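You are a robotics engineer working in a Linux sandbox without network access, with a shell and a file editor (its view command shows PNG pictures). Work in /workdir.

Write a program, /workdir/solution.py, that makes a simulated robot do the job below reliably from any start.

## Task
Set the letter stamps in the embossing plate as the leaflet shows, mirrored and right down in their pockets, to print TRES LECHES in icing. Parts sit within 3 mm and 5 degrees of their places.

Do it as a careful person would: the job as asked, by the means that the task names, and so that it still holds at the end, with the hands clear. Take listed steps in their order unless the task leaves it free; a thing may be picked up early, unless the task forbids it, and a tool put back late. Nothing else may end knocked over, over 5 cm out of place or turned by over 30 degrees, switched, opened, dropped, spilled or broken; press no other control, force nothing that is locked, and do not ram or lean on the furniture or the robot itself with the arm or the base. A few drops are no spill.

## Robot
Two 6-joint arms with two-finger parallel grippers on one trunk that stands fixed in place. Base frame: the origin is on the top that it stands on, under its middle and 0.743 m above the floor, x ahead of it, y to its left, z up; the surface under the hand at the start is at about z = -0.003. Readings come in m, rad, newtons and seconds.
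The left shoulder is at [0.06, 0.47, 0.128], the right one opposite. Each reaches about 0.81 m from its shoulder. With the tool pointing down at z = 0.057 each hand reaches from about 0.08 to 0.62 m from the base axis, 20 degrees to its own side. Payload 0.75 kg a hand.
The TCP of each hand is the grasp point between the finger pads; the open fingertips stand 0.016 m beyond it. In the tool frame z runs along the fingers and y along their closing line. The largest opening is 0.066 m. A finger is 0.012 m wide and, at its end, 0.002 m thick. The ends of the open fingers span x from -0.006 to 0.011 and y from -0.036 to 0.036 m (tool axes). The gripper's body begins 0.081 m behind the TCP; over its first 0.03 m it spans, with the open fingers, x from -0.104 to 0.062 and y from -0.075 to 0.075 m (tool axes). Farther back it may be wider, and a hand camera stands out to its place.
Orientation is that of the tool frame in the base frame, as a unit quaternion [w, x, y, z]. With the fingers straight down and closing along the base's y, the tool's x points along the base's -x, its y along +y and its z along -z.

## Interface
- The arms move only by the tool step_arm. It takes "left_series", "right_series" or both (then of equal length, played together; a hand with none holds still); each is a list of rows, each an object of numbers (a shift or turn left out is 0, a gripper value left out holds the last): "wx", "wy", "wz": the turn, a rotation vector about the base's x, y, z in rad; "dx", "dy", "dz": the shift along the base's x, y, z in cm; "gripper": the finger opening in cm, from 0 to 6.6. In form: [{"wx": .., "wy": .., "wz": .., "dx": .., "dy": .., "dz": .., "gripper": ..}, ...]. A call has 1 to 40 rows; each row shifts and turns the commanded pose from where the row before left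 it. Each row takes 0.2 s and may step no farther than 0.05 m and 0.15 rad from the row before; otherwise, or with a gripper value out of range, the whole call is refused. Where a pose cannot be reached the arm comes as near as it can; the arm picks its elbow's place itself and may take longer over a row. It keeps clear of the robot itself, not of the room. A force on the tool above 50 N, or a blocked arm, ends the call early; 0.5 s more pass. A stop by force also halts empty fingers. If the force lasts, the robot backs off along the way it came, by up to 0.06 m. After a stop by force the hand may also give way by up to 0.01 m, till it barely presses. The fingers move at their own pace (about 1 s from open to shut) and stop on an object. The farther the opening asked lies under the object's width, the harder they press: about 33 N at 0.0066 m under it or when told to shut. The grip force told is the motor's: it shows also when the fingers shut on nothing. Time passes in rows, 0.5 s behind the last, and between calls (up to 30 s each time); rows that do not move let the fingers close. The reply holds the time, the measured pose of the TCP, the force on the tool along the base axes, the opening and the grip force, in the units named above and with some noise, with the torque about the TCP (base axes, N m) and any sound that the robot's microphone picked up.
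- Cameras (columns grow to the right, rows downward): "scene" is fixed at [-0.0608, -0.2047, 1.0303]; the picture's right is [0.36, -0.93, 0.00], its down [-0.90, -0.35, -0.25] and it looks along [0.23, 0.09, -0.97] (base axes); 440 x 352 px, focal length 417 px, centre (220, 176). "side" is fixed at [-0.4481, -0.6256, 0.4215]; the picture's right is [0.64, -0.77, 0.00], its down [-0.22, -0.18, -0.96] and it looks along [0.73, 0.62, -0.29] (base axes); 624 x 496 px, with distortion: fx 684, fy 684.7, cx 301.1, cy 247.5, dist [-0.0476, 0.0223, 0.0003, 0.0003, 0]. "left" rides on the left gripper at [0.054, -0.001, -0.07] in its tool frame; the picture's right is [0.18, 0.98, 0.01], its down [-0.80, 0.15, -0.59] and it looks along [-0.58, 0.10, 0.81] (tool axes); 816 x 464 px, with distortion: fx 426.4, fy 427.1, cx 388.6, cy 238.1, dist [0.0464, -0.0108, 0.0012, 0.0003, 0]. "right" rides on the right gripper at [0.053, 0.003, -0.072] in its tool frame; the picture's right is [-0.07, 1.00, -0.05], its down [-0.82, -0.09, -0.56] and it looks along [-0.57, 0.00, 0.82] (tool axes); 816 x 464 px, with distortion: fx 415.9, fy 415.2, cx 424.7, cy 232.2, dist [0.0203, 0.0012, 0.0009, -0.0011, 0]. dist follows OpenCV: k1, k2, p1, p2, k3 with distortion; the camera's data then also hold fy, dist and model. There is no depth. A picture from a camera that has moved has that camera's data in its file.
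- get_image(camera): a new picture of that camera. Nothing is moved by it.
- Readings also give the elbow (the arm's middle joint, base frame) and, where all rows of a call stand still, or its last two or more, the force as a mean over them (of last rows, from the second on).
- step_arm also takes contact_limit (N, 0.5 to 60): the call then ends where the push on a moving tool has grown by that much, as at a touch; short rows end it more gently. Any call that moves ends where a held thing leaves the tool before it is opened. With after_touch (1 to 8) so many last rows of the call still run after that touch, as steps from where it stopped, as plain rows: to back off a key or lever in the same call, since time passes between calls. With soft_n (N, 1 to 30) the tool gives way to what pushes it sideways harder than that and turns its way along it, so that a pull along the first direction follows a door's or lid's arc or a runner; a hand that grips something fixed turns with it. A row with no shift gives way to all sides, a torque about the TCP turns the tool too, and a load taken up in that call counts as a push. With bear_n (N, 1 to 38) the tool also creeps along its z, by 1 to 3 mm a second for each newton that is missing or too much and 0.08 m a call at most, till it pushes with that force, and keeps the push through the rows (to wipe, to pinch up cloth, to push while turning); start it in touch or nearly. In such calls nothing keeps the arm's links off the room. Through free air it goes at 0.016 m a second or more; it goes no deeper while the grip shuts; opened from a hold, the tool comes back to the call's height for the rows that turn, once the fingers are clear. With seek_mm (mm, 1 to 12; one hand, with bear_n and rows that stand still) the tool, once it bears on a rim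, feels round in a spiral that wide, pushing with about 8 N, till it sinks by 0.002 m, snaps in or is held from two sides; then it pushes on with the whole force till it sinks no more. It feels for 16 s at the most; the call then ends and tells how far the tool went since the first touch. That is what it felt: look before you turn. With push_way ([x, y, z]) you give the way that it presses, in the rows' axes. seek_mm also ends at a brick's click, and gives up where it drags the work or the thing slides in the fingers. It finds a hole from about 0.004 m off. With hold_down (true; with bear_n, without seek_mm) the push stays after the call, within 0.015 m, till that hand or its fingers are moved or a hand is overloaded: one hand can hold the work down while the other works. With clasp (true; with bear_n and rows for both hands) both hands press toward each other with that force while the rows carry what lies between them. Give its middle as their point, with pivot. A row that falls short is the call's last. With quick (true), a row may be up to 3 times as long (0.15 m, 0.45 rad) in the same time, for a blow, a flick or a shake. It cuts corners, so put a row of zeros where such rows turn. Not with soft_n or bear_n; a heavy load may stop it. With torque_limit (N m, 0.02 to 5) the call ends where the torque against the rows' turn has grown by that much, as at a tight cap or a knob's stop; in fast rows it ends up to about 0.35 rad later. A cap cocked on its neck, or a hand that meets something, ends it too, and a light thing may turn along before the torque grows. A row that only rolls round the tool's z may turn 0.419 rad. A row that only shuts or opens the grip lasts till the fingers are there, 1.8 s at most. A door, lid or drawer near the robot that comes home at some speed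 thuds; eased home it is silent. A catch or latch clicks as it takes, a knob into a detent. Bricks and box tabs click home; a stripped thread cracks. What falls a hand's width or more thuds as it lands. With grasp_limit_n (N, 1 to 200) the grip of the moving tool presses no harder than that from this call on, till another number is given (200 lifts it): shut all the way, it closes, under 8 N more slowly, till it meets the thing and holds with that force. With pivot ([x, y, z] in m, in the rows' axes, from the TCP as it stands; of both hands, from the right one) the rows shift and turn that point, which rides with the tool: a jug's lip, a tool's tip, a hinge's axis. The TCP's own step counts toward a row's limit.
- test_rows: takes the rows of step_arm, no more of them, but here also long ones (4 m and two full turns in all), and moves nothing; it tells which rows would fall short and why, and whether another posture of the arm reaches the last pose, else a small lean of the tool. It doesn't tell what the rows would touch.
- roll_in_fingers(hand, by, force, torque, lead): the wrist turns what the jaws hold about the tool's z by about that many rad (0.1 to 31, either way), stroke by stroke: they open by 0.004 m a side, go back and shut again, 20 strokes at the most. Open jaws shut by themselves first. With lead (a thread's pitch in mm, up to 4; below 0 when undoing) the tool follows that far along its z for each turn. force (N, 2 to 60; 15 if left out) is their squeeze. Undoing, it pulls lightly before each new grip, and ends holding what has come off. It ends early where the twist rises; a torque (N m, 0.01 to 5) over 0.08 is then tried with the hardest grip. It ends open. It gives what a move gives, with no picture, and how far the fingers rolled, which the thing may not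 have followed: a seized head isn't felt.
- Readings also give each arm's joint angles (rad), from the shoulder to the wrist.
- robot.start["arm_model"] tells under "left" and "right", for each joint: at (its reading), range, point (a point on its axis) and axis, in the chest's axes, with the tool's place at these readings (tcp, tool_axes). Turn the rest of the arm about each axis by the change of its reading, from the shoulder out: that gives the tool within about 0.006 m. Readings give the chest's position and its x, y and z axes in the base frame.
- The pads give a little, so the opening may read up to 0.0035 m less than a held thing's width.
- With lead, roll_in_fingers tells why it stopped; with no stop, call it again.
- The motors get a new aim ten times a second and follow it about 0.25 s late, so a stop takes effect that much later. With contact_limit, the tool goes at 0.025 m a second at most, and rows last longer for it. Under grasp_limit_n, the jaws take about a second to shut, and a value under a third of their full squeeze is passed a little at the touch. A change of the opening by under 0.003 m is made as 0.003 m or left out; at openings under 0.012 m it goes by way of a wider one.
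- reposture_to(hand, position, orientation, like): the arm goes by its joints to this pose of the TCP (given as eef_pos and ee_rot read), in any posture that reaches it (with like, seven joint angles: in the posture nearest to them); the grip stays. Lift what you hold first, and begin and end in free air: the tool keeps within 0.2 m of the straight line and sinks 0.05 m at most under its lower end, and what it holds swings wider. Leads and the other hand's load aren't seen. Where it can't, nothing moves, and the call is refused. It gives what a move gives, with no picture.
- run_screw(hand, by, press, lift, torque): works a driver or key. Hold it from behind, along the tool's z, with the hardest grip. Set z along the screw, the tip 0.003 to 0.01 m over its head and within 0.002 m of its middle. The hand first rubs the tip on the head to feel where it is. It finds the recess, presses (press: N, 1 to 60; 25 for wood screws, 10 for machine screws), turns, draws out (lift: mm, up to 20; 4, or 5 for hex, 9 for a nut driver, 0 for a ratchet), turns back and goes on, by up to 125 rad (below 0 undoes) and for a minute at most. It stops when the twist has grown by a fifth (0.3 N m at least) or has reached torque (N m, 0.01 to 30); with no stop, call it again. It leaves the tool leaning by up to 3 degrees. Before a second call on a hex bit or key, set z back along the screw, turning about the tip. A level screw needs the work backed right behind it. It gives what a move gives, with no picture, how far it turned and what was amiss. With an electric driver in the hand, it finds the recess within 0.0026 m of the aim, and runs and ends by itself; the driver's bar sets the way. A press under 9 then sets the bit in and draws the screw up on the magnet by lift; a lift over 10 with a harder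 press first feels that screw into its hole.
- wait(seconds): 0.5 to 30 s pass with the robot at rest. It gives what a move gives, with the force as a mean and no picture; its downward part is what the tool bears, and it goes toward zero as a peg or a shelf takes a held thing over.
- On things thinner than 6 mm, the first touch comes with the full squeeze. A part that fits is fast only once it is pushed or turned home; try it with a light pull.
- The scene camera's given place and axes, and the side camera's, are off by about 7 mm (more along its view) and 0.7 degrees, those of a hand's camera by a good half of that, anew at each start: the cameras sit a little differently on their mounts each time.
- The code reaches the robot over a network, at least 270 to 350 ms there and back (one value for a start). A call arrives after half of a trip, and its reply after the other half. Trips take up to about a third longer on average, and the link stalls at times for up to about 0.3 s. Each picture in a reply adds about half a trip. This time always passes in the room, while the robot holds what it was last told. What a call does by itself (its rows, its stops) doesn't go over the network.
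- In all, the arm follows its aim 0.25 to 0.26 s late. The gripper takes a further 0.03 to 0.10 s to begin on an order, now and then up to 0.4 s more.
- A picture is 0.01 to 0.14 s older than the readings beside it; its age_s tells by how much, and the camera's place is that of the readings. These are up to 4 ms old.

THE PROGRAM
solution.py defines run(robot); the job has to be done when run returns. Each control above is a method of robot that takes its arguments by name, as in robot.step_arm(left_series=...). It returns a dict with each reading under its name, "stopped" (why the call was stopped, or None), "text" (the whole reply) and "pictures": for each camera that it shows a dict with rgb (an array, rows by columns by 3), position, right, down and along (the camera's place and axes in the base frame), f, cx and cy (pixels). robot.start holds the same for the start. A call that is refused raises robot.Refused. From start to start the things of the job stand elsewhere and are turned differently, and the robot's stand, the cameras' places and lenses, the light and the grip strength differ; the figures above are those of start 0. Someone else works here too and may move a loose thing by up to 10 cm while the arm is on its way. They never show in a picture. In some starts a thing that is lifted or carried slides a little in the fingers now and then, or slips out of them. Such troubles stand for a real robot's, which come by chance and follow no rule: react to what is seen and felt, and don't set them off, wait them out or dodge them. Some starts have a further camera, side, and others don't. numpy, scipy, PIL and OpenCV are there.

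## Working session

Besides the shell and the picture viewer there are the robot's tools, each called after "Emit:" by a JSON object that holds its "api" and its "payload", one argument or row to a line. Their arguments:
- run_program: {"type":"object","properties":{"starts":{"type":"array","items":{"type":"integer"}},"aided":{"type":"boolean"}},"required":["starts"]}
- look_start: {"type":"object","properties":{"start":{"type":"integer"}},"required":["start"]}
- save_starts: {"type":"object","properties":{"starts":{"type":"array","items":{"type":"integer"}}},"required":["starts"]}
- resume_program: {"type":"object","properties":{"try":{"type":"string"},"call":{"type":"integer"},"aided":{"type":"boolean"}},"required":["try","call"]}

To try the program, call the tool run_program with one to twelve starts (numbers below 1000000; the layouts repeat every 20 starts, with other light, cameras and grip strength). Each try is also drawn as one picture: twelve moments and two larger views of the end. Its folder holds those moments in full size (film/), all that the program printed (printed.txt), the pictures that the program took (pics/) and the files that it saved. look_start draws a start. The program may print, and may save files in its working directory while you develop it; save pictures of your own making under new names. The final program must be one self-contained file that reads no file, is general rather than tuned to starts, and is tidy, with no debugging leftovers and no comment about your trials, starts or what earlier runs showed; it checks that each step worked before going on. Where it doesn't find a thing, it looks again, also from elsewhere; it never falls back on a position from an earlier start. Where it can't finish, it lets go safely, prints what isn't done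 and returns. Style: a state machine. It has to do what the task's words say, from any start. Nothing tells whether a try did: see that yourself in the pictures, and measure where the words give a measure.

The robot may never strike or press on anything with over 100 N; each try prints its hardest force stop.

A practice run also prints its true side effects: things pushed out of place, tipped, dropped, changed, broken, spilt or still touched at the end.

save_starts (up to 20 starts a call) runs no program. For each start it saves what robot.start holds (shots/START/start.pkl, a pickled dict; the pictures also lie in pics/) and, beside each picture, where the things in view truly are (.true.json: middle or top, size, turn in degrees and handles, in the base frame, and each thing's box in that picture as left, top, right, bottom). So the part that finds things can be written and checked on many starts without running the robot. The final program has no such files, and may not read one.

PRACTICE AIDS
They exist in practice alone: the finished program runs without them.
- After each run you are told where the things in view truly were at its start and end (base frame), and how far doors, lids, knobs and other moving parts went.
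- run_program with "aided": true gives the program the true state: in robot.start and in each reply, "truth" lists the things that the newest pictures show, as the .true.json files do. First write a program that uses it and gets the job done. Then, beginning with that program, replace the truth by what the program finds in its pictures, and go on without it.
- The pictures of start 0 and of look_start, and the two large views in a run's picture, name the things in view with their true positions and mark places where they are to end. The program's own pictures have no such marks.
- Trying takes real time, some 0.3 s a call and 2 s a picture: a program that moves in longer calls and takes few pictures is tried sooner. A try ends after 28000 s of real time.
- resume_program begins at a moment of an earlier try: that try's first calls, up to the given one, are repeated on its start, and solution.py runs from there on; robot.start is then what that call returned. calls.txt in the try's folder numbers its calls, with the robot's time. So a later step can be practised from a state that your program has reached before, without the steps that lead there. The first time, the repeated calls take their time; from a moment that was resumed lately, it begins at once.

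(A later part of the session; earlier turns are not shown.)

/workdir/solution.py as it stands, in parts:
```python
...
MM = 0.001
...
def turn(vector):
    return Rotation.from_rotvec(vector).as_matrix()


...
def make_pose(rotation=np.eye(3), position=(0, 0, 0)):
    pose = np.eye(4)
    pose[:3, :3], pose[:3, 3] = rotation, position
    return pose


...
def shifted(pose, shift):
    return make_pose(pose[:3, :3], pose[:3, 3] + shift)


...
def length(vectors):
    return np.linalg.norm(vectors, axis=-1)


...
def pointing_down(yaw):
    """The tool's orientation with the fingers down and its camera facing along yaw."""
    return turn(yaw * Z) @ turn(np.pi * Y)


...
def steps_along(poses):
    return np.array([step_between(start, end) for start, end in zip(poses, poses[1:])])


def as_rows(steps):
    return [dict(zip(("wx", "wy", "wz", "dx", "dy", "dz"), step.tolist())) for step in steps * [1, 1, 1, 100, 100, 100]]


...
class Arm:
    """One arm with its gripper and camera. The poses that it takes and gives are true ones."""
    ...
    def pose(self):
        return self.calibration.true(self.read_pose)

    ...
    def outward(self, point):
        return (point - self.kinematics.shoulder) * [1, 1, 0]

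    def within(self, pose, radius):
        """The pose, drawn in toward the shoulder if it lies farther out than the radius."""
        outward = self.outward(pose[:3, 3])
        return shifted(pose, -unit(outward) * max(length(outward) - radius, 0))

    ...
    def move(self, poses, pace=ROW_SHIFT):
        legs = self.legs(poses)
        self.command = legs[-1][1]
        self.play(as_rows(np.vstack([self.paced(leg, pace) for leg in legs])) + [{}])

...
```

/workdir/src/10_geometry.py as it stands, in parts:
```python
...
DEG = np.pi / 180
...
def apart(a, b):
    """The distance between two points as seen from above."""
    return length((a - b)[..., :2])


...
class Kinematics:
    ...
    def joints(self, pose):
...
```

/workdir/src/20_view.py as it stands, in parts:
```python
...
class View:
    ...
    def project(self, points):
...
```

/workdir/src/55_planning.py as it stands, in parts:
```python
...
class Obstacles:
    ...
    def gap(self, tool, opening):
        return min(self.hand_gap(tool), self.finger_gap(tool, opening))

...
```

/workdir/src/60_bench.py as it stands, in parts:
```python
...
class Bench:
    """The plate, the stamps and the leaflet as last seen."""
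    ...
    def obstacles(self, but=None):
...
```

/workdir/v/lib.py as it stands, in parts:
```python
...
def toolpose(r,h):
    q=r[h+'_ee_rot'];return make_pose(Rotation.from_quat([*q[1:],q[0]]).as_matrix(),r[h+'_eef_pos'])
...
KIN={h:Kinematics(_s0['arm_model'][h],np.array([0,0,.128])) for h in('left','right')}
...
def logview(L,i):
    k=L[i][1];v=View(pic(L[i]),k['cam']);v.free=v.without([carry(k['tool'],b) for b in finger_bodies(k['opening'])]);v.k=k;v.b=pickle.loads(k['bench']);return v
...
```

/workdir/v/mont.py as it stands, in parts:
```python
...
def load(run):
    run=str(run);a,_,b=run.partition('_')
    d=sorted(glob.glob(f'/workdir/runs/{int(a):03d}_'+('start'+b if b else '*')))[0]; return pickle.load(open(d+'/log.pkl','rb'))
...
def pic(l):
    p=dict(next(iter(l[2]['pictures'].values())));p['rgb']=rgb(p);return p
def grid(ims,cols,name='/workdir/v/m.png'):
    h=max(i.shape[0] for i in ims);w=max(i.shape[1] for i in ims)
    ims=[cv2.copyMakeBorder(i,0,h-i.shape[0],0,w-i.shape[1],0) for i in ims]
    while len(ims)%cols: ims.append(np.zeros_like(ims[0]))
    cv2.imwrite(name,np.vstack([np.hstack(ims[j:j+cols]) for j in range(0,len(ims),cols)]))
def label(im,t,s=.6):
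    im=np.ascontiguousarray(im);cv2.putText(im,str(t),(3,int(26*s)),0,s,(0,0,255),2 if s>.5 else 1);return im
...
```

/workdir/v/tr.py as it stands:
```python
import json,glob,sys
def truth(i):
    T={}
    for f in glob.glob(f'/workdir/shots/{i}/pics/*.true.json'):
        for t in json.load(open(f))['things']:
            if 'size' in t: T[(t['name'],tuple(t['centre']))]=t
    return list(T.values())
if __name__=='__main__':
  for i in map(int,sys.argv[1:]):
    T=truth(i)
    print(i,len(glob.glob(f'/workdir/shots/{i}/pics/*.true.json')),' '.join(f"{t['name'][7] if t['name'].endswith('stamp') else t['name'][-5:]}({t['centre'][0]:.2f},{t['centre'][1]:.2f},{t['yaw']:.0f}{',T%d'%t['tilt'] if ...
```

```bash
cd /workdir && grep -v '^   seat' runs/010_start40/trace.txt | cut -c1-220 | awk -F'[][-]' '{print}' | tail -n 125 | head -n 70
```

```text
[383-386] locate E (186.9 -392.0 4.1) yaw -49 tilt 0 read True cpu 1 -> decide
[387-386] decide right cost 5.3/2.9 final True w 24 open 34 pitch 20 to (195.1 -10.5 17.5) yaw -87 tilt 0 cpu 0 -> grasp
   TEST 389 right hand would fall short: row 2, 3, 4, 5, 6, 7, 8, 9, 10 (row 2: the arm would meet the robot's body; short by 0.005 m and 0.0 rad; another posture of the arm reaches the last pose)
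[387-389] grasp SETBACK the right hand has no way down
[390-389] recover  cpu 0 -> choose
[390-393] locate E (187.2 -392.2 4.1) yaw -49 tilt 0 read True cpu 1 -> decide
[394-393] decide right cost 6.7/2.8 final True w 24 open 38 pitch 40 to (195.1 -10.5 17.5) yaw -87 tilt 0 cpu 0 -> grasp
   TEST 396 right hand would fall short: row 9, 10 (row 9: the arm would meet the robot's body; short by 0.005 m and 0.0 rad; another posture of the arm reaches the last pose)
[394-396] grasp SETBACK the right hand has no way down
[397-396] recover  cpu 0 -> choose
[397-400] locate E (187.2 -392.2 4.3) yaw -49 tilt 0 read True cpu 1 -> decide
[401-400] decide right cost 7.7/0.0 final False w 20 open 34 pitch 0 to (130.0 -80.0 5.0) yaw 0 tilt 0 cpu 0 -> grasp
[401-414] grasp hold (0.1 0.1 0.0)(0.3 0.0 -0.1) w 0.0186 cpu 0 -> carry_over
[420-428] put_down  cpu 0 -> choose
[429-434] locate E (130.7 -81.5 5.3) yaw -1 tilt 1 read True cpu 1 -> decide
[435-434] decide right cost 0.0/0.0 final True w 24 open 38 pitch 0 to (195.1 -10.5 17.5) yaw -87 tilt 0 cpu 0 -> grasp
[435-448] grasp hold (-0.0 0.2 0.3)(-0.2 0.0 0.0) w 0.0228 cpu 0 -> carry_over
[454-461] aim hold (-0.1 0.7 0.0)(-0.0 -0.3 0.2) w 0.0228 miss (-0.1 -0.0 0.1)(1.0 -0.1 15.1) cpu 2 -> insert
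[462-471] insert 10 (-0.2 0.3 0.0) (1.6 1.6 14.6) (1.8 2.2 12.1) (1.3 1.8 11.7) (1.4 1.9 11.0) (1.4 1.3 6.8) (-0.0 -0.1 5.3) (-0.0 -0.2 4.5) (-0.1 -0.2 2.2) (0.1 0.2 0.0) (0.2 0.4 0.1) cpu 0 -> release
[472-476] release plate (219.8 32.3 15.2) yaw -87 tilt 0 cpu 0 -> choose
[477-484] locate C (269.9 206.8 13.5) yaw 127 tilt 0 read True cpu 0 -> decide
[485-484] decide left cost 0.0/0.0 final True w 24 open 38 pitch 0 to (192.5 17.6 17.1) yaw -87 tilt 0 cpu 0 -> grasp
[485-491] grasp SETBACK stamp C did not lie as it had been seen
[492-493] recover  cpu 0 -> choose
[494-497] locate C (269.9 206.8 13.5) yaw 127 tilt 0 read True cpu 0 -> choose
[498-565] survey (220.3 31.8 15.0) yaw -87 tilt 0 E2.2P0.3(314.0 -321.5) H1.9(137.8 -225.5) S1.8(303.5 -168.5) C1.7(251.0 274.0) P1.2(167.0 232.0) A1.1(143.0 -167.0) P0.7(148.3 -186.5) L0.5(140.0 284.5) L0.4(141.5 313.0)
[566-569] locate C (252.3 277.3 12.9) yaw 128 tilt 0 read True cpu 0 -> decide
[570-569] decide left cost 0.0/0.0 final True w 24 open 38 pitch 0 to (193.0 17.1 17.0) yaw -87 tilt 0 cpu 0 -> grasp
[570-583] grasp hold (0.0 -0.1 -0.0)(-0.4 -0.0 -0.3) w 0.0228 cpu 0 -> carry_over
[589-596] aim hold (-0.1 0.2 0.3)(0.0 0.3 -1.6) w 0.0228 miss (0.3 -0.2 -0.2)(-1.8 0.0 14.0) cpu 1 -> insert
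[597-613] insert 17 (0.3 -1.1 -0.0) (-1.8 -0.5 12.6) (-1.9 -0.4 10.2) (-1.9 -0.3 8.1) (-1.9 -0.3 8.1) (-1.7 -0.2 8.1) (-1.6 -0.3 8.2) (-1.5 -0.3 8.2) (0.5 0.3 7.6) (0.7 0.1 7.4) (0.7 0.1 7.4) (0.6 0.0 7.4) (0.1 -0.3 4.5)
[614-618] release plate (220.0 31.7 15.2) yaw -87 tilt 1 cpu 0 -> choose
[619-626] locate H (137.8 -225.5 11.0) yaw 0 tilt 0 read False cpu 4 -> choose
[627-692] survey (220.4 31.8 15.1) yaw -87 tilt 0 E2.2(314.8 -320.0) S1.8(302.0 -168.5) H1.7(139.3 -223.3) A1.2(143.0 -167.0) P1.2(170.0 230.5) P0.7(148.3 -186.5) L0.5(138.5 277.0) L0.4(140.0 313.0) P0.3(141.5 -245.0) L0
[693-698] locate H (139.3 -223.3 11.0) yaw 0 tilt 0 read False cpu 13 -> choose
[699-764] survey (220.7 31.4 15.2) yaw -87 tilt 0 E2.2(313.3 -319.3) S1.4(303.5 -168.5) H1.0T0.4(137.0 -230.0) P0.7(170.8 223.7) L0.7(143.8 316.0) A0.6(141.5 -166.3) L0.5(140.0 272.5) P0.4(302.0 -620.0) L0.4(305.0 166.0)
[765-770] locate H (137.6 -230.3 12.4) yaw -90 tilt 0 read True cpu 1 -> decide
[771-770] decide right cost 0.1/0.0 final True w 24 open 38 pitch 0 to (192.1 43.6 17.1) yaw -87 tilt 0 cpu 0 -> grasp
[771-784] grasp hold (0.1 -0.1 0.3)(0.3 0.0 0.3) w 0.0228 cpu 0 -> carry_over
[790-797] aim hold (-0.3 -0.0 -0.1)(0.9 -0.2 -1.0) w 0.0228 miss (-0.2 -0.2 0.0)(-0.5 0.5 14.6) cpu 1 -> insert
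[798-812] insert 15 (0.1 -0.4 -0.0) (-0.1 2.2 14.2) (0.3 2.8 13.6) (-0.2 1.1 10.5) (-0.1 1.4 10.4) (-0.4 0.8 8.7) (-0.3 1.2 8.7) (0.2 -0.7 6.7) (0.2 -0.7 6.7) (-0.3 -0.5 6.6) (-0.3 0.1 6.6) (-0.3 0.1 6.6) (0.0 0.3 6.2) (
[813-817] release plate (219.7 32.9 15.3) yaw -87 tilt 1 cpu 0 -> choose
[818-835] locate E (312.5 -320.6 8.6) yaw -101 tilt 180 read False cpu 33 -> decide
[836-835] decide right cost 38.0/2.6 final False w 24 open 38 pitch 140 to (320.0 -100.0 8.5) yaw 60 tilt 110 cpu 6 -> grasp
[836-851] grasp SETBACK the fingers did not close squarely on stamp E
[852-853] recover  cpu 0 -> choose
[854-869] locate E (311.3 -320.4 8.6) yaw -101 tilt 180 read False cpu 34 -> decide
[870-869] decide right cost 38.0/2.6 final False w 20 open 34 pitch 140 to (320.0 -100.0 10.3) yaw 90 tilt 110 cpu 6 -> grasp
[870-883] grasp hold (-0.3 -0.3 0.0)(-0.4 0.0 -0.3) w 0.0186 cpu 2 -> carry_over
[889-898] put_down  cpu 0 -> choose
[899-912] locate E (312.9 -100.0 8.6) yaw 91 tilt 180 read False cpu 24 -> decide
[913-912] decide right cost 37.1/2.6 final False w 20 open 34 pitch 140 to (320.0 -100.0 10.3) yaw -90 tilt 110 cpu 6 -> grasp
[913-926] grasp hold (-0.5 -0.2 0.1)(-2.3 0.0 -1.0) w 0.0186 cpu 2 -> carry_over
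[932-940] put_down  cpu 0 -> choose
[941-954] locate E (313.0 -101.6 9.1) yaw -89 tilt 180 read False cpu 31 -> decide
[955-954] decide right cost 37.2/2.6 final False w 20 open 34 pitch 140 to (320.0 -100.0 10.3) yaw 90 tilt 110 cpu 6 -> grasp
[955-968] grasp hold (-0.2 -0.1 0.3)(-0.1 0.0 0.8) w 0.0186 cpu 2 -> carry_over
[974-983] put_down  cpu 0 -> choose
[984-997] locate E (316.0 -99.7 8.7) yaw 90 tilt 180 read False cpu 24 -> decide
[998-997] decide right cost 37.2/2.6 final False w 20 open 34 pitch 140 to (320.0 -100.0 10.3) yaw -90 tilt 110 cpu 8 -> grasp
[998-1011] grasp hold (0.4 0.2 -0.2)(1.2 0.0 0.6) w 0.0186 cpu 2 -> carry_over
[1017-1025] put_down  cpu 0 -> choose
[1026-1039] locate E (309.9 -98.8 9.1) yaw -89 tilt 180 read False cpu 30 -> decide
[1040-1039] decide right cost 37.2/2.7 final False w 20 open 34 pitch 140 to (320.0 -60.0 10.3) yaw 120 tilt 110 cpu 6 -> grasp
[1040-1053] grasp hold (0.1 0.1 -0.0)(0.1 0.0 0.6) w 0.019 cpu 2 -> carry_over
[1059-1068] put_down  cpu 0 -> choose
[1069-1082] locate E (314.8 -61.5 7.9) yaw 120 tilt 180 read False cpu 32 -> decide
[1083-1082] decide right cost 39.6/5.2 final False w 20 open 30 pitch 140 to (320.0 -60.0 10.3) yaw -60 tilt 110 cpu 3 -> grasp
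[1083-1096] grasp hold (0.1 -0.1 0.1)(-0.2 -0.0 0.3) w 0.0186 cpu 2 -> carry_over
[1102-1110] put_down  cpu 0 -> choose
```

```bash
cd /workdir && grep -v '^   seat' runs/010_start47/trace.txt | cut -c1-330 | tail -n 70 | head -n 30
```

```text
[706-705] decide right cost 1.8/0.7 final True w 24 open 38 pitch 10 to (218.2 87.0 12.1) yaw -94 tilt 1 cpu 0 -> grasp
[706-707] grasp SETBACK the right arm fell short
[708-707] recover  cpu 0 -> choose
[708-711] locate E (103.3 -341.5 1.6) yaw 5 tilt 0 read True cpu 1 -> decide
[712-711] decide right cost 1.9/0.7 final True w 24 open 38 pitch 10 to (218.2 87.0 12.1) yaw -94 tilt 1 cpu 0 -> grasp
   TEST 712 right hand would fall short: row 5 (row 5: the arm would meet the robot's body; short by 0.003 m and 0.052 rad; no clear posture reaches the last pose from here)
   TEST 713 right hand would fall short: row 25, 26, 27, 28, 29, 30 (row 25: the arm would meet the robot's body; short by 0.003 m and 0.0 rad; no clear posture reaches the last pose from here)
[712-715] grasp SETBACK the right arm fell short
[716-715] recover  cpu 0 -> choose
[716-719] locate E (103.5 -341.4 1.6) yaw 5 tilt 0 read True cpu 1 -> decide
[720-719] decide right cost 1.7/0.5 final True w 24 open 38 pitch 10 to (218.2 87.0 12.1) yaw -94 tilt 1 cpu 0 -> grasp
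[720-721] grasp SETBACK the right arm fell short
[722-721] recover  cpu 0 -> choose
[722-725] locate E (103.2 -341.5 1.2) yaw 5 tilt 0 read True cpu 1 -> decide
[726-725] decide right cost 1.8/0.7 final True w 24 open 38 pitch 10 to (218.2 87.0 12.1) yaw -94 tilt 1 cpu 0 -> grasp
[726-727] grasp SETBACK the right arm fell short
[728-727] recover  cpu 0 -> choose
[728-731] locate E (103.3 -341.8 1.4) yaw 5 tilt 0 read True cpu 1 -> decide
[732-731] decide right cost 2.2/1.0 final True w 24 open 38 pitch 10 to (218.2 87.0 12.1) yaw -94 tilt 1 cpu 0 -> grasp
   TEST 732 right hand would fall short: row 5 (row 5: the arm would meet the robot's body; short by 0.003 m and 0.052 rad; no clear posture reaches the last pose from here)
   TEST 733 right hand would fall short: row 25, 26, 27, 28, 29, 30 (row 25: the arm would meet the robot's body; short by 0.004 m and 0.0 rad; no clear posture reaches the last pose from here)
[732-735] grasp SETBACK the right arm fell short
[736-735] recover  cpu 0 -> choose
[736-739] locate E (103.4 -341.5 1.4) yaw 5 tilt 0 read True cpu 1 -> decide
[740-739] decide right cost 1.8/0.7 final True w 24 open 38 pitch 10 to (218.2 87.0 12.1) yaw -94 tilt 1 cpu 0 -> grasp
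[740-741] grasp SETBACK the right arm fell short
[742-741] recover  cpu 0 -> choose
[742-745] locate E (103.5 -341.5 1.2) yaw 5 tilt 0 read True cpu 1 -> decide
[746-745] decide right cost 1.9/0.7 final True w 24 open 38 pitch 10 to (218.2 87.0 12.1) yaw -94 tilt 1 cpu 0 -> grasp
   TEST 746 right hand would fall short: row 5 (row 5: the arm would meet the robot's body; short by 0.003 m and 0.052 rad; no clear posture reaches the last pose from here)
```

```bash
cd /workdir && cat v/mont.py; grep -v '^   seat' runs/010_start47/trace.txt | cut -c1-330 | grep -n -A22 '^\[64[0-9]-' | head -50; cat > v/t7.py <<'E'
exec(open('/workdir/v/lib.py').read())
L=load('10_40')
idx=[i for i in list(range(818,836))+list(range(899,913))+list(range(941,955)) if L[i][0]=='get_image']
print(idx)
ims=[]
for i in idx:
    v=logview(L,i);c=v.k['at'][:3,3]
    im=cv2.getRectSubPix(np.ascontiguousarray(pic(L[i])['rgb'][:,:,::-1]),(120,120),tuple(v.project(c)))
    ims.append(label(cv2.resize(im,None,fx=2.5,fy=2.5,interpolation=cv2.INTER_CUBIC),str(i)))
grid(ims,5)
E
OMP_NUM_THREADS=1 python3 v/t7.py
```

```text
import pickle,cv2,numpy as np,sys,glob
def load(run):
    run=str(run);a,_,b=run.partition('_')
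    d=sorted(glob.glob(f'/workdir/runs/{int(a):03d}_'+('start'+b if b else '*')))[0]; return pickle.load(open(d+'/log.pkl','rb'))
def rgb(p):
    im=p['rgb']
    return im if isinstance(im,np.ndarray) and im.ndim==3 else cv2.imdecode(np.frombuffer(im,np.uint8),1)
def pic(l):
    p=dict(next(iter(l[2]['pictures'].values())));p['rgb']=rgb(p);return p
def grid(ims,cols,name='/workdir/v/m.png'):
    h=max(i.shape[0] for i in ims);w=max(i.shape[1] for i in ims)
    ims=[cv2.copyMakeBorder(i,0,h-i.shape[0],0,w-i.shape[1],0) for i in ims]
    while len(ims)%cols: ims.append(np.zeros_like(ims[0]))
    cv2.imwrite(name,np.vstack([np.hstack(ims[j:j+cols]) for j in range(0,len(ims),cols)]))
def label(im,t,s=.6):
    im=np.ascontiguousarray(im);cv2.putText(im,str(t),(3,int(26*s)),0,s,(0,0,255),2 if s>.5 else 1);return im
if __name__=='__main__':
    L=load(sys.argv[1]);sc=float(sys.argv[2]);cols=int(sys.argv[3]);ims=[]
    for i in map(int,sys.argv[4:]):
        for p in L[i][2]['pictures'].values():
            ims.append(label(cv2.resize(rgb(p)[:,:,::-1].copy(),None,fx=sc,fy=sc,interpolation=cv2.INTER_AREA),i))
    grid(ims,cols)
60:[641-645] release plate (243.6 44.9 10.2) yaw -94 tilt 1 cpu 0 -> choose
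61:[646-651] locate E (103.1 -341.6 0.5) yaw 4 tilt 0 read True cpu 1 -> decide
62-[652-651] decide right cost 1.4/0.6 final True w 24 open 38 pitch 10 to (218.2 87.0 12.1) yaw -94 tilt 1 cpu 0 -> grasp
63-   TEST 652 right hand would fall short: row 10 (row 10: the arm would meet the robot's body; short by 0.003 m and 0.332 rad; no clear posture reaches the last pose from here; it does with the tool turned by [-0.
64-   TEST 655 right hand would fall short: row 1, 2, 3, 4, 5, 6, 7, 8, 9, 10 (row 1: the arm would meet the robot's body; short by 0.006 m and 0.0 rad; no clear posture reaches the last pose from here; it does with
65-[652-655] grasp SETBACK the right hand has no way down
66-[656-655] recover  cpu 0 -> choose
67-   TEST 656 right hand would fall short: row 1, 2, 3, 4, 5, 6, 7, 8, 9, 10 (row 1: the arm would meet the robot's body; short by 0.002 m and 0.279 rad; another posture of the arm reaches the last pose)
68-[656-660] locate E (103.2 -341.5 0.9) yaw 4 tilt 0 read True cpu 1 -> decide
69-[661-660] decide right cost 1.9/0.8 final True w 24 open 38 pitch 10 to (218.2 87.0 12.1) yaw -94 tilt 1 cpu 0 -> grasp
70-[661-662] grasp SETBACK the right arm fell short
71-[663-662] recover  cpu 0 -> choose
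72-[663-664] locate SETBACK the right arm fell short
73-[665-664] recover  cpu 0 -> choose
74-[665-666] locate SETBACK the right arm fell short
75-[667-666] recover  cpu 0 -> choose
76-[667-668] locate SETBACK the right arm fell short
77-[669-668] recover  cpu 0 -> choose
78-[669-670] locate SETBACK the right arm fell short
79-[671-670] recover  cpu 0 -> choose
80-   TEST 671 right hand would fall short: row 1, 2, 3, 4, 5, 6, 7, 8, 9, 10 (row 1: the arm would meet the robot's body; short by 0.005 m and 0.279 rad; no clear posture reaches the last pose from here)
81-   TEST 672 right hand would fall short: row 28, 29, 30 (row 28: the arm would meet the robot's body; short by 0.005 m and 0.0 rad; no clear posture reaches the last pose from here)
82-   TEST 673 right hand would fall short: row 25, 26, 27, 28, 29, 30 (row 25: the arm would meet the robot's body; short by 0.004 m and 0.0 rad; no clear posture reaches the last pose from here)
83-   TEST 674 right hand would fall short: row 30 (row 30: the arm would meet the robot's body; short by 0.011 m and 0.0 rad; no clear posture reaches the last pose from here)
[823, 827, 831, 835, 904, 908, 912, 946, 950, 954]
```

View /workdir/v/m.png

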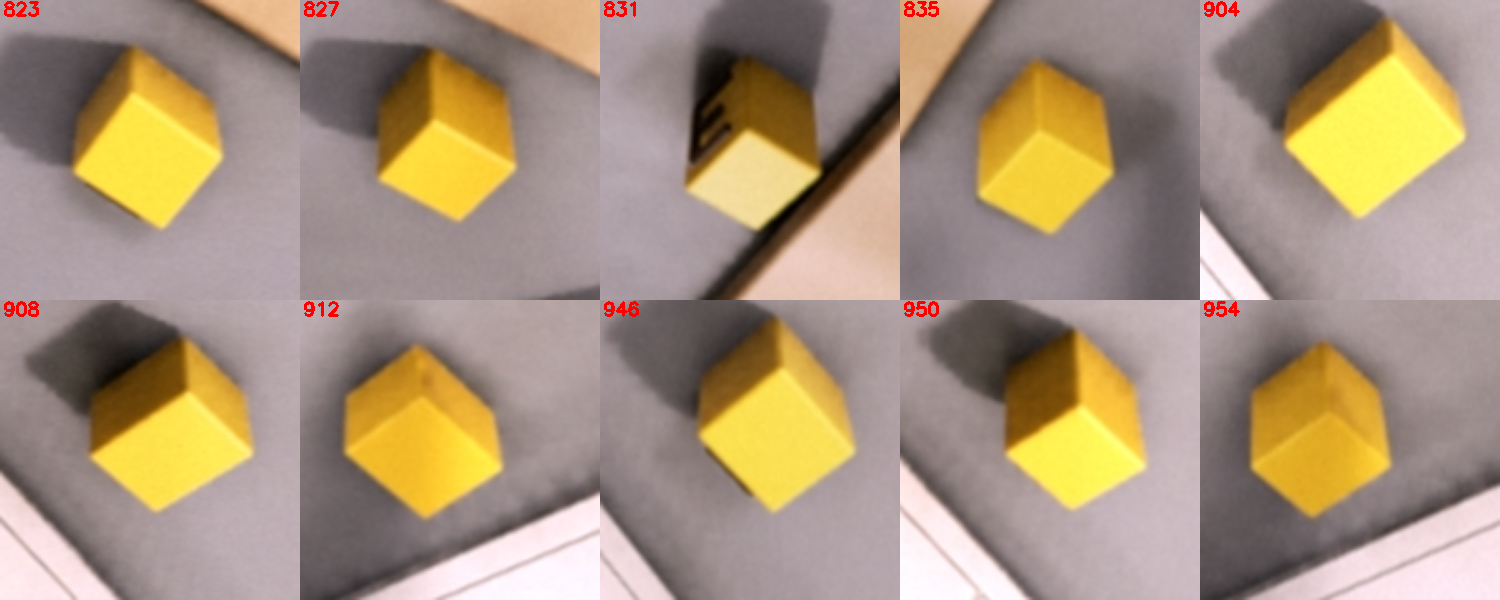

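```bash
cd /workdir && cat > v/t8.py <<'E'
exec(open('/workdir/v/lib.py').read())
L=load('10_47')
print(KIN['right'].limits,KIN['right'].shoulder,KIN['right'].hand)
for i in list(range(650,671))+[720,721]:
    l=L[i]
    if l[0]=='get_image': continue
    rows=l[1].get('right_series',[]);r=l[2]
    t=[x for x in r['text'].split('\n') if 'short' in x]
    s=''
    if 'right_eef_pos' in r:
        P=toolpose(r,'right');s=f"{np.round(P[:3,3]*1000)} j {np.round(KIN['right'].joints(P)/DEG)}"
    print(i,l[0],len(rows),s,t)
E
OMP_NUM_THREADS=1 python3 v/t8.py; cat exp/rec.py; ls exp; cat src/20_view.py
```

```text
[[-3.05433  3.05433]
 [-1.81514  1.22173]
 [ 0.03491  3.10669]
 [-3.05433  3.05433]
 [-1.8326   2.19911]
 [-3.05433  3.05433]] [ 0.06  -0.47   0.128] 0.19982374733749741
650 step_arm 2 [ 128. -342.  105.] j [  57.  -40.  148.    4.   70. -110.] []
652 test_rows 10  ["right hand would fall short: row 10 (row 10: the arm would meet the robot's body; short by 0.003 m and 0.332 rad; no clear posture reaches the last pose from here; it does with the tool turned by [-0.262, 0.0, 0.052] rad about the base axes)"]
653 test_rows 30  []
654 step_arm 30 [ 114. -334.   88.] j [ 54. -35. 149.  11.  68.  50.] []
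655 test_rows 20  ["right hand would fall short: row 1, 2, 3, 4, 5, 6, 7, 8, 9, 10 (row 1: the arm would meet the robot's body; short by 0.006 m and 0.0 rad; no clear posture reaches the last pose from here; it does with the tool turned by [-0.262, 0.0, 0.052] rad about the base axes)"]
656 test_rows 10  ["right hand would fall short: row 1, 2, 3, 4, 5, 6, 7, 8, 9, 10 (row 1: the arm would meet the robot's body; short by 0.002 m and 0.279 rad; another posture of the arm reaches the last pose)"]
657 test_rows 30  []
658 step_arm 30 [ 124. -341.  103.] j [  59.  -40.  149.    4.   70. -109.] []
659 step_arm 2 [ 124. -341.  103.] j [  59.  -40.  149.    4.   70. -109.] []
661 test_rows 10  []
662 step_arm 5 [ 124. -342.  101.] j [  59.  -40.  149.    4.   70. -110.] ["right hand out of reach, approached as far as the arm can: row 1 (row 1: the arm would meet the robot's body; short by 0.01 m and 0.122 rad)"]
663 test_rows 10  []
664 step_arm 4 [ 124. -342.  101.] j [  59.  -40.  149.    4.   70. -110.] ["right hand out of reach, approached as far as the arm can: row 1 (row 1: the arm would meet the robot's body; short by 0.008 m and 0.035 rad)"]
665 test_rows 10  []
666 step_arm 4 [ 124. -342.  101.] j [  59.  -40.  149.    4.   70. -110.] ["right hand out of reach, approached as far as the arm can: row 1 (row 1: the arm would meet the robot's body; short by 0.007 m and 0.035 rad)"]
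667 test_rows 10  []
668 step_arm 4 [ 124. -342.  101.] j [  59.  -40.  149.    4.   70. -110.] ["right hand out of reach, approached as far as the arm can: row 1 (row 1: the arm would meet the robot's body; short by 0.008 m and 0.035 rad)"]
669 test_rows 10  []
670 step_arm 4 [ 124. -342.  101.] j [  59.  -40.  149.    4.   70. -110.] ["right hand out of reach, approached as far as the arm can: row 1 (row 1: the arm would meet the robot's body; short by 0.008 m and 0.035 rad)"]
720 test_rows 10  []
721 step_arm 7 [ 114. -333.   85.] j [  61.  -33.  148.    6.   68. -135.] ["right hand out of reach, approached as far as the arm can: row 3 (row 3: the arm would meet the robot's body; short by 0.005 m and 0.122 rad)"]
import pickle, time
LOG=[]
class Rec:
    def __init__(s,robot):
        s.r=robot; s.start=robot.start; s.Refused=robot.Refused
        LOG.append(('start',{},s.pack(robot.start)))
    def pack(s,r):
        r=dict(r)
        if 'pictures' in r: r['pictures']={k:dict(p,rgb=cv2.imencode('.png',np.asarray(p['rgb']))[1].tobytes()) for k,p in r['pictures'].items()}
        return r
    def __getattr__(s,n):
        def f(**k):
            r=getattr(s.r,n)(**k); LOG.append((n,k,s.pack(r)))
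            return r
        return f
    def save(s): pickle.dump(LOG,open("log.pkl","wb"))
def tag(**k): LOG[-1][1].update(k)
base.py
cal.py
dev.py
e1.py
e2.py
e3.py
e4.py
kin.py
rec.py
# ------------------------------------------------- pictures and edge fitting

# Points on a model's visible edges. 'across' points to the side that is
# brighter (polarity 1), less white (-1) or just of another colour (0).
Edges = namedtuple("Edges", "points along across polarity weight")
Fit = namedtuple("Fit", "pose edges seen support error")


def edge(start, end, count, across, polarity=0, weight=1.0, inset=0.12):
    start, end = np.asarray(start, float), np.asarray(end, float)
    share = inset + (1 - 2 * inset) * (np.arange(count)[:, None] + 0.5) / count
    ones = np.ones(count)
    return Edges(start + share * (end - start), np.outer(ones, unit(end - start)),
                 np.outer(ones, across), polarity * ones, weight * ones)


def join(parts):
    return Edges(*map(np.concatenate, zip(*parts)))


def select(edges, chosen):
    return Edges(*(column[chosen] for column in edges))


def sample(image, pixels):
    """The image's values at the pixels; zero outside it."""
    grid = np.clip(pixels, -1e4, 1e4).astype(np.float32)
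    values = cv2.remap(image, grid.reshape(len(grid), -1, 2), None, cv2.INTER_LINEAR)
    return values.reshape(grid.shape[:-1] + image.shape[2:])


def camera_pose(picture):
    axes = np.array([picture["right"], picture["down"], picture["along"]]).T
    return make_pose(Rotation.from_matrix(axes).as_matrix(), picture["position"])


class View:
    """A picture with its lens, the camera's pose and the part that no finger hides."""

    def __init__(self, picture, pose):
        self.pose = pose
        self.focal = np.array([picture["f"], picture.get("fy", picture["f"])])
        self.centre = np.array([picture["cx"], picture["cy"]])
        self.distortion = np.array(picture.get("dist", np.zeros(5)), float)
        self.image = cv2.GaussianBlur(np.asarray(picture["rgb"], np.float32), (0, 0), 0.8)
        colour_and_whiteness = np.dstack([self.image, self.image.min(-1)])
        self.slopes = [cv2.Sobel(colour_and_whiteness, -1, *order, scale=1 / 8) for order in ((1, 0), (0, 1))]
        self.free = np.zeros(self.image.shape[:2], np.uint8)
        self.free[3:-3, 3:-3] = 1

    @property
    def eye(self):
        return self.pose[:3, 3]

    def relative_to(self, frame):
        view = copy(self)
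        view.pose = inverse(frame) @ self.pose
        return view

    def project(self, points):
        local = carry(inverse(self.pose), points)
        depth = np.maximum(local[..., 2], 1e-4)
        x, y = local[..., 0] / depth, local[..., 1] / depth
        k1, k2, p1, p2, _ = self.distortion
        r2 = x * x + y * y
        near = np.minimum(r2, 2.5)
        radial = 1 + k1 * near + k2 * near * near
        skew = np.stack([2 * p1 * x * y + p2 * (r2 + 2 * x * x), 2 * p2 * x * y + p1 * (r2 + 2 * y * y)], -1)
        return (np.stack([x * radial, y * radial], -1) + skew * (r2 < 2.5)[..., None]) * self.focal + self.centre

    def ray(self, pixel):
        flat = ((np.asarray(pixel, float) - self.centre) / self.focal).reshape(1, 1, 2)
        x, y = cv2.undistortPoints(flat, np.eye(3), self.distortion)[0, 0]
        return unit(self.pose[:3, :3] @ [x, y, 1])

    def at_height(self, pixel, height):
        ray = self.ray(pixel)
        return self.eye + ray * (height - self.eye[2]) / min(ray[2], -1e-3)

    def scale_at(self, points):
        """Pixels per metre."""
        return self.focal[0] / np.maximum(carry(inverse(self.pose), points)[..., 2], 0.01)

    def cover(self, corners, margin=0):
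        """The pixels that a convex body covers."""
        mask = np.zeros_like(self.free)
        hull = cv2.convexHull(np.clip(self.project(corners), -2e4, 2e4).round().astype(np.int32))
        cv2.fillConvexPoly(mask, hull, 1)
        if margin:
            cv2.polylines(mask, [hull], True, 1, 2 * margin)
        return mask

    def without(self, bodies, margin=3):
        free = self.free.copy()
        for corners in bodies:
            free[self.cover(corners, margin) > 0] = 0
        return free

    def sees(self, points):
        return sample(self.free, self.project(points)) > 0

    def contrast(self, pixels, normals, polarity):
        """How strongly the picture has an edge of that direction and polarity there."""
        right, down = (sample(slope, pixels) for slope in self.slopes)
        across = right * normals[..., :1] + down * normals[..., 1:]
        along = down * normals[..., :1] - right * normals[..., 1:]
        strength = np.where(polarity == 0, length(across) / 2, np.where(polarity > 0, across[..., :3].mean(-1),
                                                                        -across[..., 3]))
        return np.maximum(strength, 0) * (length(along) < 0.5 * length(across))

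    def trace(self, pose, edges):
        """The edge points in space and in the picture, with their normals in the picture."""
        points = carry(pose, edges.points)
        pixels = self.project(points)
        along = self.project(carry(pose, edges.points + 1e-4 * edges.along)) - pixels
        across = self.project(carry(pose, edges.points + 1e-4 * edges.across)) - pixels
        normals = unit(along[:, ::-1] * [-1, 1])
        return points, pixels, normals * np.where((normals * across).sum(1) < 0, -1, 1)[:, None]


def find_edges(view, pixels, normals, polarity, span, free):
    """Searches along each normal; gives the offset and the strength of the edge found."""
    offsets = np.arange(-np.ceil(span) - 1, np.ceil(span) + 1.5)
    line = pixels[:, None] + offsets[None, :, None] * normals[:, None]
    contrast = view.contrast(line, normals[:, None], polarity[:, None])
    before, middle, after = contrast[:, :-2], contrast[:, 1:-1], contrast[:, 2:]
    peaks = (middle >= before) & (middle > after) & (sample(free, line[:, 1:-1]) > 0)
    merit = peaks * np.sqrt(middle) * np.exp(-0.7 * (offsets[1:-1] / span) ** 2)
    best = np.arange(len(pixels)), merit.argmax(1)
    bend = np.maximum(2 * middle[best] - before[best] - after[best], 1e-6)
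    fraction = np.clip((after[best] - before[best]) / (2 * bend), -0.5, 0.5)
    return offsets[1:-1][best[1]] + fraction, middle[best] * peaks[best]


def fit_edges(view, pose, outline, spans, spread, prior=None, free=None):
    """Moves the pose till the model's outline lies on the picture's edges.

    outline(eye) gives the edges seen from a point in the model's frame, spans
    are the search ranges in pixels, and spread tells how far the pose may be
    expected to lie from the prior (three turns, three shifts).
    """
    prior = pose if prior is None else prior
    free = view.free if free is None else free
    stiffness = np.diag(1 / np.square(spread))
    for span in spans:
        edges = outline(carry(inverse(pose), view.eye))
        points, pixels, normals = view.trace(pose, edges)
        seen = sample(free, pixels) > 0
        offset, strength = find_edges(view, pixels, normals, edges.polarity, span, free)
        clarity = seen * np.clip((strength - 1.0) / 2.5, 0, 1)
        gain = np.stack([((view.project(points + 1e-4 * axis) - pixels) * normals).sum(1) / 1e-4
                         for axis in np.eye(3)], 1)
        jacobian = np.hstack([np.cross(points - pose[:3, 3], gain), gain])
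        pull = stiffness @ step_between(pose, prior)
        step = np.zeros(6)
        for tolerance in span * np.array([0.8, 0.5, 0.35, 0.3]):
            miss = offset - jacobian @ step
            weight = clarity * edges.weight / (1 + (miss / tolerance) ** 2) ** 2 / (0.3 + 0.2 * span) ** 2
            information = jacobian.T @ (jacobian * weight[:, None]) + stiffness
            step = np.linalg.solve(information, jacobian.T @ (weight * offset) + pull)
        pose = stepped(pose, step)
    support = clarity * np.exp(-0.5 * ((offset - jacobian @ step) / (0.5 * spans[-1])) ** 2)
    return Fit(pose, edges, seen, support, np.sqrt(np.diag(np.linalg.inv(information))))


def share_found(fit, chosen=True):
    """The share of the visible edge points, of all or of those chosen, that the picture bears out."""
    weight = fit.edges.weight * fit.seen * chosen
    return (weight * fit.support).sum() / max(weight.sum(), 1e-6)


def evidence(fit):
    return (fit.edges.weight * fit.seen * (fit.support - 0.5)).sum()


def ground_grid(low, high, cell, height):
    x, y = np.meshgrid(np.arange(low[0], high[0], cell), np.arange(low[1], high[1], cell), indexing="ij")
    return np.stack([x, y, np.full_like(x, height)], -1)
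```

```bash
cd /workdir && cat > exp/e5.py <<'E'
import pickle,re
def run(robot):
    arm=Arm(robot,'right');K=arm.kinematics;out=[]
    other=Arm(robot,'left')
    for a in (arm,other):
        radius = max(length(a.outward(a.pose[:3, 3])) - 0.1, 0.22)
        a.move([shifted(a.within(a.pose, radius), 30 * MM * Z), a.rest_pose])
    def sweep(R,a,b):
        P=[make_pose(R,a+(b-a)*t) for t in np.linspace(0,1,34)]
        path=list(K.path(arm.command,K.joints(P[0]),np.linspace(0,1,8)))+P[1:]
        try: t=robot.test_rows(right_series=as_rows(steps_along(path)))['text']
        except robot.Refused as e: t='REFUSED '+str(e)
        out.append((np.array(path[1:]),t))
    for head,zs,pitches,step in ((60,(0.015,0.05,0.09,0.14,0.2),(-30,0,30),20),(0,(0.015,0.09),(0,),40),(95,(0.015,0.09),(0,),40)):
        d=turn(head*DEG*Z)@X
        for z,pitch,yaw in product(zs,pitches,range(-160,161,step)):
            R=pointing_down((head+yaw)*DEG)@turn(pitch*DEG*Y);c=K.shoulder*[1,1,0]+z*Z
            sweep(R,c+d*0.26,c+d*0.095)
    for way,z,pitch,yaw in product((-60,0,25),(0.015,0.09),(-25,0,25),range(-150,151,30)):
        d=turn(way*DEG*Z)@X
        sweep(pointing_down((75+yaw)*DEG)@turn(pitch*DEG*Y),d*0.22+z*Z,d*0.055+z*Z)
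    pickle.dump(out,open('probe.pkl','wb'))
E
cat src/*.py exp/e5.py > solution.py
```

```text
(no output)
```

Emit:
{"api": "run_program", "payload": {
  "starts": [7]
}}

```text
start 7: the program ran to its end; ended at 181 s after 493 calls; force stops 0; side effects: none; picture: runs/011_start7/film.png
truly, at the start (base frame, m): embossing plate middle [0.241, 0.048, 0.001], turned -94.0 degrees; letter t stamp middle [0.223, -0.153, 0.009], turned -94.0 degrees; letter r stamp middle [0.206, 0.268, 0.01], turned -54.0 degrees; letter e stamp middle [0.1, -0.34, 0.001], turned 5.0 degrees; letter s stamp middle [0.344, 0.24, 0.006], turned -145.0 degrees; letter l stamp middle [0.101, 0.276, 0.001], turned 68.0 degrees; letter e stamp middle [0.277, -0.373, 0.001], turned 178.0 degrees; letter c stamp middle [0.286, 0.268, 0.01], turned 51.0 degrees; letter h stamp middle [0.088, -0.165, 0.009], turned 145.0 degrees; letter e stamp middle [0.217, 0.382, 0.005], turned 174.0 degrees; letter s stamp middle [0.195, -0.218, 0.01], turned 50.0 degrees; embosser leaflet middle [0.492, -0.036, 0.121], turned -90.0 degrees; letter board middle [0.175, -0.215, -0.005], turned -99.0 degrees; letter a stamp middle [0.131, -0.147, 0.01], turned 81.0 degrees; letter p stamp middle [0.177, 0.214, 0.01], turned -86.0 degrees; stamp board middle [0.236, 0.27, -0.005], turned -94.0 degrees
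truly, at the end (base frame, m): embossing plate middle [0.241, 0.048, 0.001], turned -94.0 degrees; letter t stamp middle [0.223, -0.153, 0.009], turned -94.0 degrees; letter r stamp middle [0.206, 0.268, 0.01], turned -54.0 degrees; letter e stamp middle [0.1, -0.34, 0.001], turned 5.0 degrees; letter s stamp middle [0.344, 0.24, 0.006], turned -145.0 degrees; letter l stamp middle [0.101, 0.276, 0.001], turned 68.0 degrees; letter e stamp middle [0.277, -0.373, 0.001], turned 178.0 degrees; letter c stamp middle [0.286, 0.268, 0.01], turned 51.0 degrees; letter h stamp middle [0.088, -0.165, 0.009], turned 145.0 degrees; letter e stamp middle [0.217, 0.382, 0.005], turned 174.0 degrees; letter s stamp middle [0.195, -0.218, 0.01], turned 50.0 degrees; stamp board middle [0.236, 0.27, -0.005], turned -94.0 degrees; letter p stamp middle [0.177, 0.214, 0.01], turned -86.0 degrees; letter board middle [0.175, -0.215, -0.005], turned -99.0 degrees; letter a stamp middle [0.131, -0.147, 0.01], turned 81.0 degrees
```

```bash
cd /workdir && cat > v/t9.py <<'E'
exec(open('/workdir/v/lib.py').read())
import re
D=pickle.load(open('/workdir/runs/011_start7/probe.pkl','rb'))
K=KIN['right']
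def parse(P,t):
    m=re.search(r'short: row ([\d, ]+) \(row (\d+): ([^;]+);',t)
    if not m: return None,'-' if 'REF' not in t else 'R'
    rows=[int(x) for x in m[1].split(',')];rows=[r for r in rows if r>=7]
    if not rows: return None,'-'
    return rows[0]-1,('b' if 'body' in m[3] else 'j') if int(m[2])>=7 else '?'
print(Counter(re.sub(r'[\d.]+','',m[1]) for P,t in D for m in [re.search(r'\(row \d+: ([^;]+);',t)] if m))
k=0
for head,zs,pitches,step in ((60,(0.015,0.05,0.09,0.14,0.2),(-30,0,30),20),(0,(0.015,0.09),(0,),40),(95,(0.015,0.09),(0,),40)):
    for z,pitch in product(zs,pitches):
        s=''
        for yaw in range(-160,161,step):
            P,t=D[k];k+=1;i,c=parse(P,t)
            s+=f' {apart(P[i][:3,3],K.shoulder)*1000:3.0f}{c}' if i else '    '+c
        print(f'{head:3d} {z:.3f} {pitch:3d}',s)
for way,z,pitch in product((-60,0,25),(0.015,0.09),(-25,0,25)):
    s=''
    for yaw in range(-150,151,30):
        P,t=D[k];k+=1;i,c=parse(P,t)
        s+=f' {length(P[i][:2,3])*1000:3.0f}{c}' if i else '    '+c
    print(f'{way:3d} {z:.3f} {pitch:3d}',s)
E
OMP_NUM_THREADS=1 python3 v/t9.py
```

```text
Counter({"the arm would meet the robot's body": 362, 'joint  at its end ( is at the shoulder)': 14, 'the arm is stretched': 5})
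 60 0.015 -30  110b 130b 140b 160b 175b 195b 195b 185b 205b 200b 185b 195b 185b 165b 155b 140b 125b
 60 0.015   0  145b 150b 165b 170b 165b 170b 170b 150b 135b 135b 150b 170b 170b 165b 170b 165b 150b
 60 0.015  30  260b 210b 200b 190b 165b 160b 145b 130b 115b 115b 130b 140b 160b 175b 195b 205b 245b
 60 0.050 -30  115b 125b 140b 155b 160b 175b 180b 170b 155b 160b 170b 180b 170b 155b 150b 140b 130b
 60 0.050   0  125b 140b 155b 160b 160b 160b 155b 140b 125b 125b 140b 155b 160b 155b 160b 155b 140b
 60 0.050  30  200b 165b 180b 170b 160b 155b 145b 135b 125b 120b 135b 140b 155b 155b 170b 185b 225b
 60 0.090 -30  115b 125b 135b 140b 140b 140b 140b 125b 120b 120b 130b 130b 140b 145b 140b 140b 130b
 60 0.090   0  110b 120b 130b 140b 140b 140b 135b 125b 115b 115b 125b 135b 145b 140b 140b 130b 120b
 60 0.090  30  160b 130b 125b 135b 140b 140b 135b 130b 115b 120b 125b 135b 140b 140b 135b 135b 145b
 60 0.140 -30     -    -    -    - 100b 100b 105b 105b    - 105b 110b  95b    -    -    -    -    -
 60 0.140   0     -    -    -    -    -    -    -    -    -    -    -    -    -    -    -    -    -
 60 0.140  30  100b 105b  95b    -    -    -    -    -    -    -    -    -    -  95b  95b 100b 105b
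 60 0.200 -30     -    -    -    -    -    -    -    -    -    -    -    -    -    -    -    -    -
 60 0.200   0     -    -    -    -    -    -    -    -    -    -    -    -    -    -    -    -    -
 60 0.200  30     -    -    -    -    -    -    -    -    -    -    -    -    -    -    -    -    -
  0 0.015   0  145b 170b 170b 165b 135b 165b 170b 170b 150b
  0 0.090   0  120b 135b 140b 135b 115b 135b 140b 140b 120b
 95 0.015   0  145b 170b 170b 155b 130b 165b 165b 170b 150b
 95 0.090   0  120b 145b 145b 130b 115b 140b 145b 135b 105b
-60 0.015 -25  110b 115b 115b 110b  95b  75b  55b  55b  80b 100b 110b
-60 0.015   0   80b  75b  90b 100b 100b  90b 105b 120b  90b 105b 105b
-60 0.015  25   55b  60b  80b  95b 105b 110b 170b 175b 120b 110b 100b
-60 0.090 -25   75b  95b  75b  85b  65b  55b    -    -  55b  65b  75b
-60 0.090   0     -  60b  55b  70b  70b  65b    - 100b  70b  70b  75b
-60 0.090  25     -    -  60b  65b  70b  90b  75b 155b  80b  90b  65b
  0 0.015 -25  110b 115b 115b 115b 115b 110b  95b  75b  55b    -  80b
  0 0.015   0  105b  90b  80b  75b  90b 105b 105b  90b 110b 110b  95b
  0 0.015  25  100b  80b  60b  60b  80b 100b 110b 110b 170b 175b 115b
  0 0.090 -25   70b  80b  75b  85b  75b  70b  65b  55b    -    -  55b
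  0 0.090   0   70b  55b    -    -  55b  70b  65b    -  85b  85b    -
  0 0.090  25   65b  60b    -    -  60b  65b  65b  80b 130b 135b  85b
 25 0.015 -25  194j 215j 110b 120b 110b 115b 105b  95b  70b 204j 189j
 25 0.015   0  100b 105b  85b  85b  75b  95b 100b 100b  85b 115b 100b
 25 0.015  25  105b  95b  75b 215j 215j 215j 215j 215j 110b 180b 160b
 25 0.090 -25  191j 203j  85b  90b  65b  80b  70b  65b    - 197j 184j
 25 0.090   0   65b  65b  55b    -    -  60b  65b  65b    -  90b    -
 25 0.090  25   70b  65b  60b 215j 215j 215j 191j 203j 220j 150b  70b
```

```bash
cd /workdir && cat >> v/t9.py <<'E'
B=[];meta=[];FREE=[]
for k,(P,t) in enumerate(D):
    i,c=parse(P,t)
    if c=='b' and i>7: B.append((P[i]+P[i-1])/2);meta.append(k<291)
    if c=='-': FREE.append(P[-1])
B=np.array(B);meta=np.array(meta)
pickle.dump((B,meta,np.array(FREE)),open('/workdir/v/bound.pkl','wb'))
E
OMP_NUM_THREADS=1 python3 v/t9.py >/dev/null; cat > v/t10.py <<'E'
exec(open('/workdir/v/lib.py').read())
B,meta,FREE=pickle.load(open('/workdir/v/bound.pkl','rb'));K=KIN['right']
def dist(P,pts,c,h):
    w=np.einsum('nij,kj->nki',P[:,:3,:3],pts)+P[:,None,:3,3]
    return np.hypot(length(w[...,:2]-c[:2]),np.maximum(w[...,2]-h,0))
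rng=np.random.default_rng(0)
for n in (2,3,4):
  best=None
  def model(p,P,m):
    s=p[5:].reshape(-1,4);s=np.vstack([s,s*[1,-1,1,1]])
    a=(dist(P,s[:,:3],K.shoulder,p[0])-s[:,3]).min(1)
    b=(dist(P,s[:,:3],np.array([p[3],0]),p[1])-s[:,3]-p[2]).min(1)
    return np.where(m,a,b)
  for t in range(25):
    p0=np.r_[0.12,0.12,-0.03,0,0,np.c_[rng.uniform(-.08,.06,n),rng.uniform(0,.05,n),rng.uniform(-.2,0,n),rng.uniform(.06,.11,n)].ravel()]
    r=least_squares(lambda p:np.r_[model(p,B[meta],True)/MM,(p-p0)*10],p0)
    if best is None or r.cost<best.cost: best=r
  e=model(best.x,B[meta],True)/MM
  print(n,np.round(best.x[:5]/MM),np.round(best.x[5:].reshape(-1,4)/MM).tolist(),e.std(),np.percentile(e,[0,5,50,95,100]))
class A: pass
arms=[]
for h in KIN: a=A();a.kinematics=KIN[h];arms.append(a)
o=Bench(arms).obstacles();o.table=-1
g=np.array([o.gap(P,.066) for P in B])/MM
print(np.percentile(g[meta],[0,5,25,50,75,95,100]),np.percentile(g[~meta],[0,5,25,50,75,95,100]))
E
OMP_NUM_THREADS=1 python3 v/t10.py
```

```text
2 [ 43. 120. -30.  -0.   0.] [[2.0, 28.0, -11.0, 131.0], [-5.0, 33.0, -110.0, 163.0]] 7.145598453096527 [-20.89178379 -11.60358454   0.36606643  10.88975066  28.49651731]
3 [ 45. 120. -30.   0.  -0.] [[2.0, 27.0, -9.0, 129.0], [-21.0, 0.0, -159.0, 183.0], [0.0, 40.0, -77.0, 144.0]] 5.985554201812095 [-16.39862719  -9.9509483    0.41182219   9.39843233  13.95547723]
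4 [ 46. 120. -30.  -0.  -0.] [[-4.0, 70.0, -101.0, 127.0], [-21.0, 0.0, -160.0, 183.0], [3.0, -27.0, -7.0, 128.0], [0.0, 38.0, -66.0, 142.0]] 5.892879331863393 [-16.16544243 -10.21447806   0.31850742   9.62037197  14.6036168 ]
[-29.42266985 -25.77333404  -2.04674608  16.5718743   23.33658267  35.43401744  46.94606974] [-27.84210748 -26.38730473 -22.98634579 -17.77541742  -9.88870153  -2.5739789    1.66877156]
```

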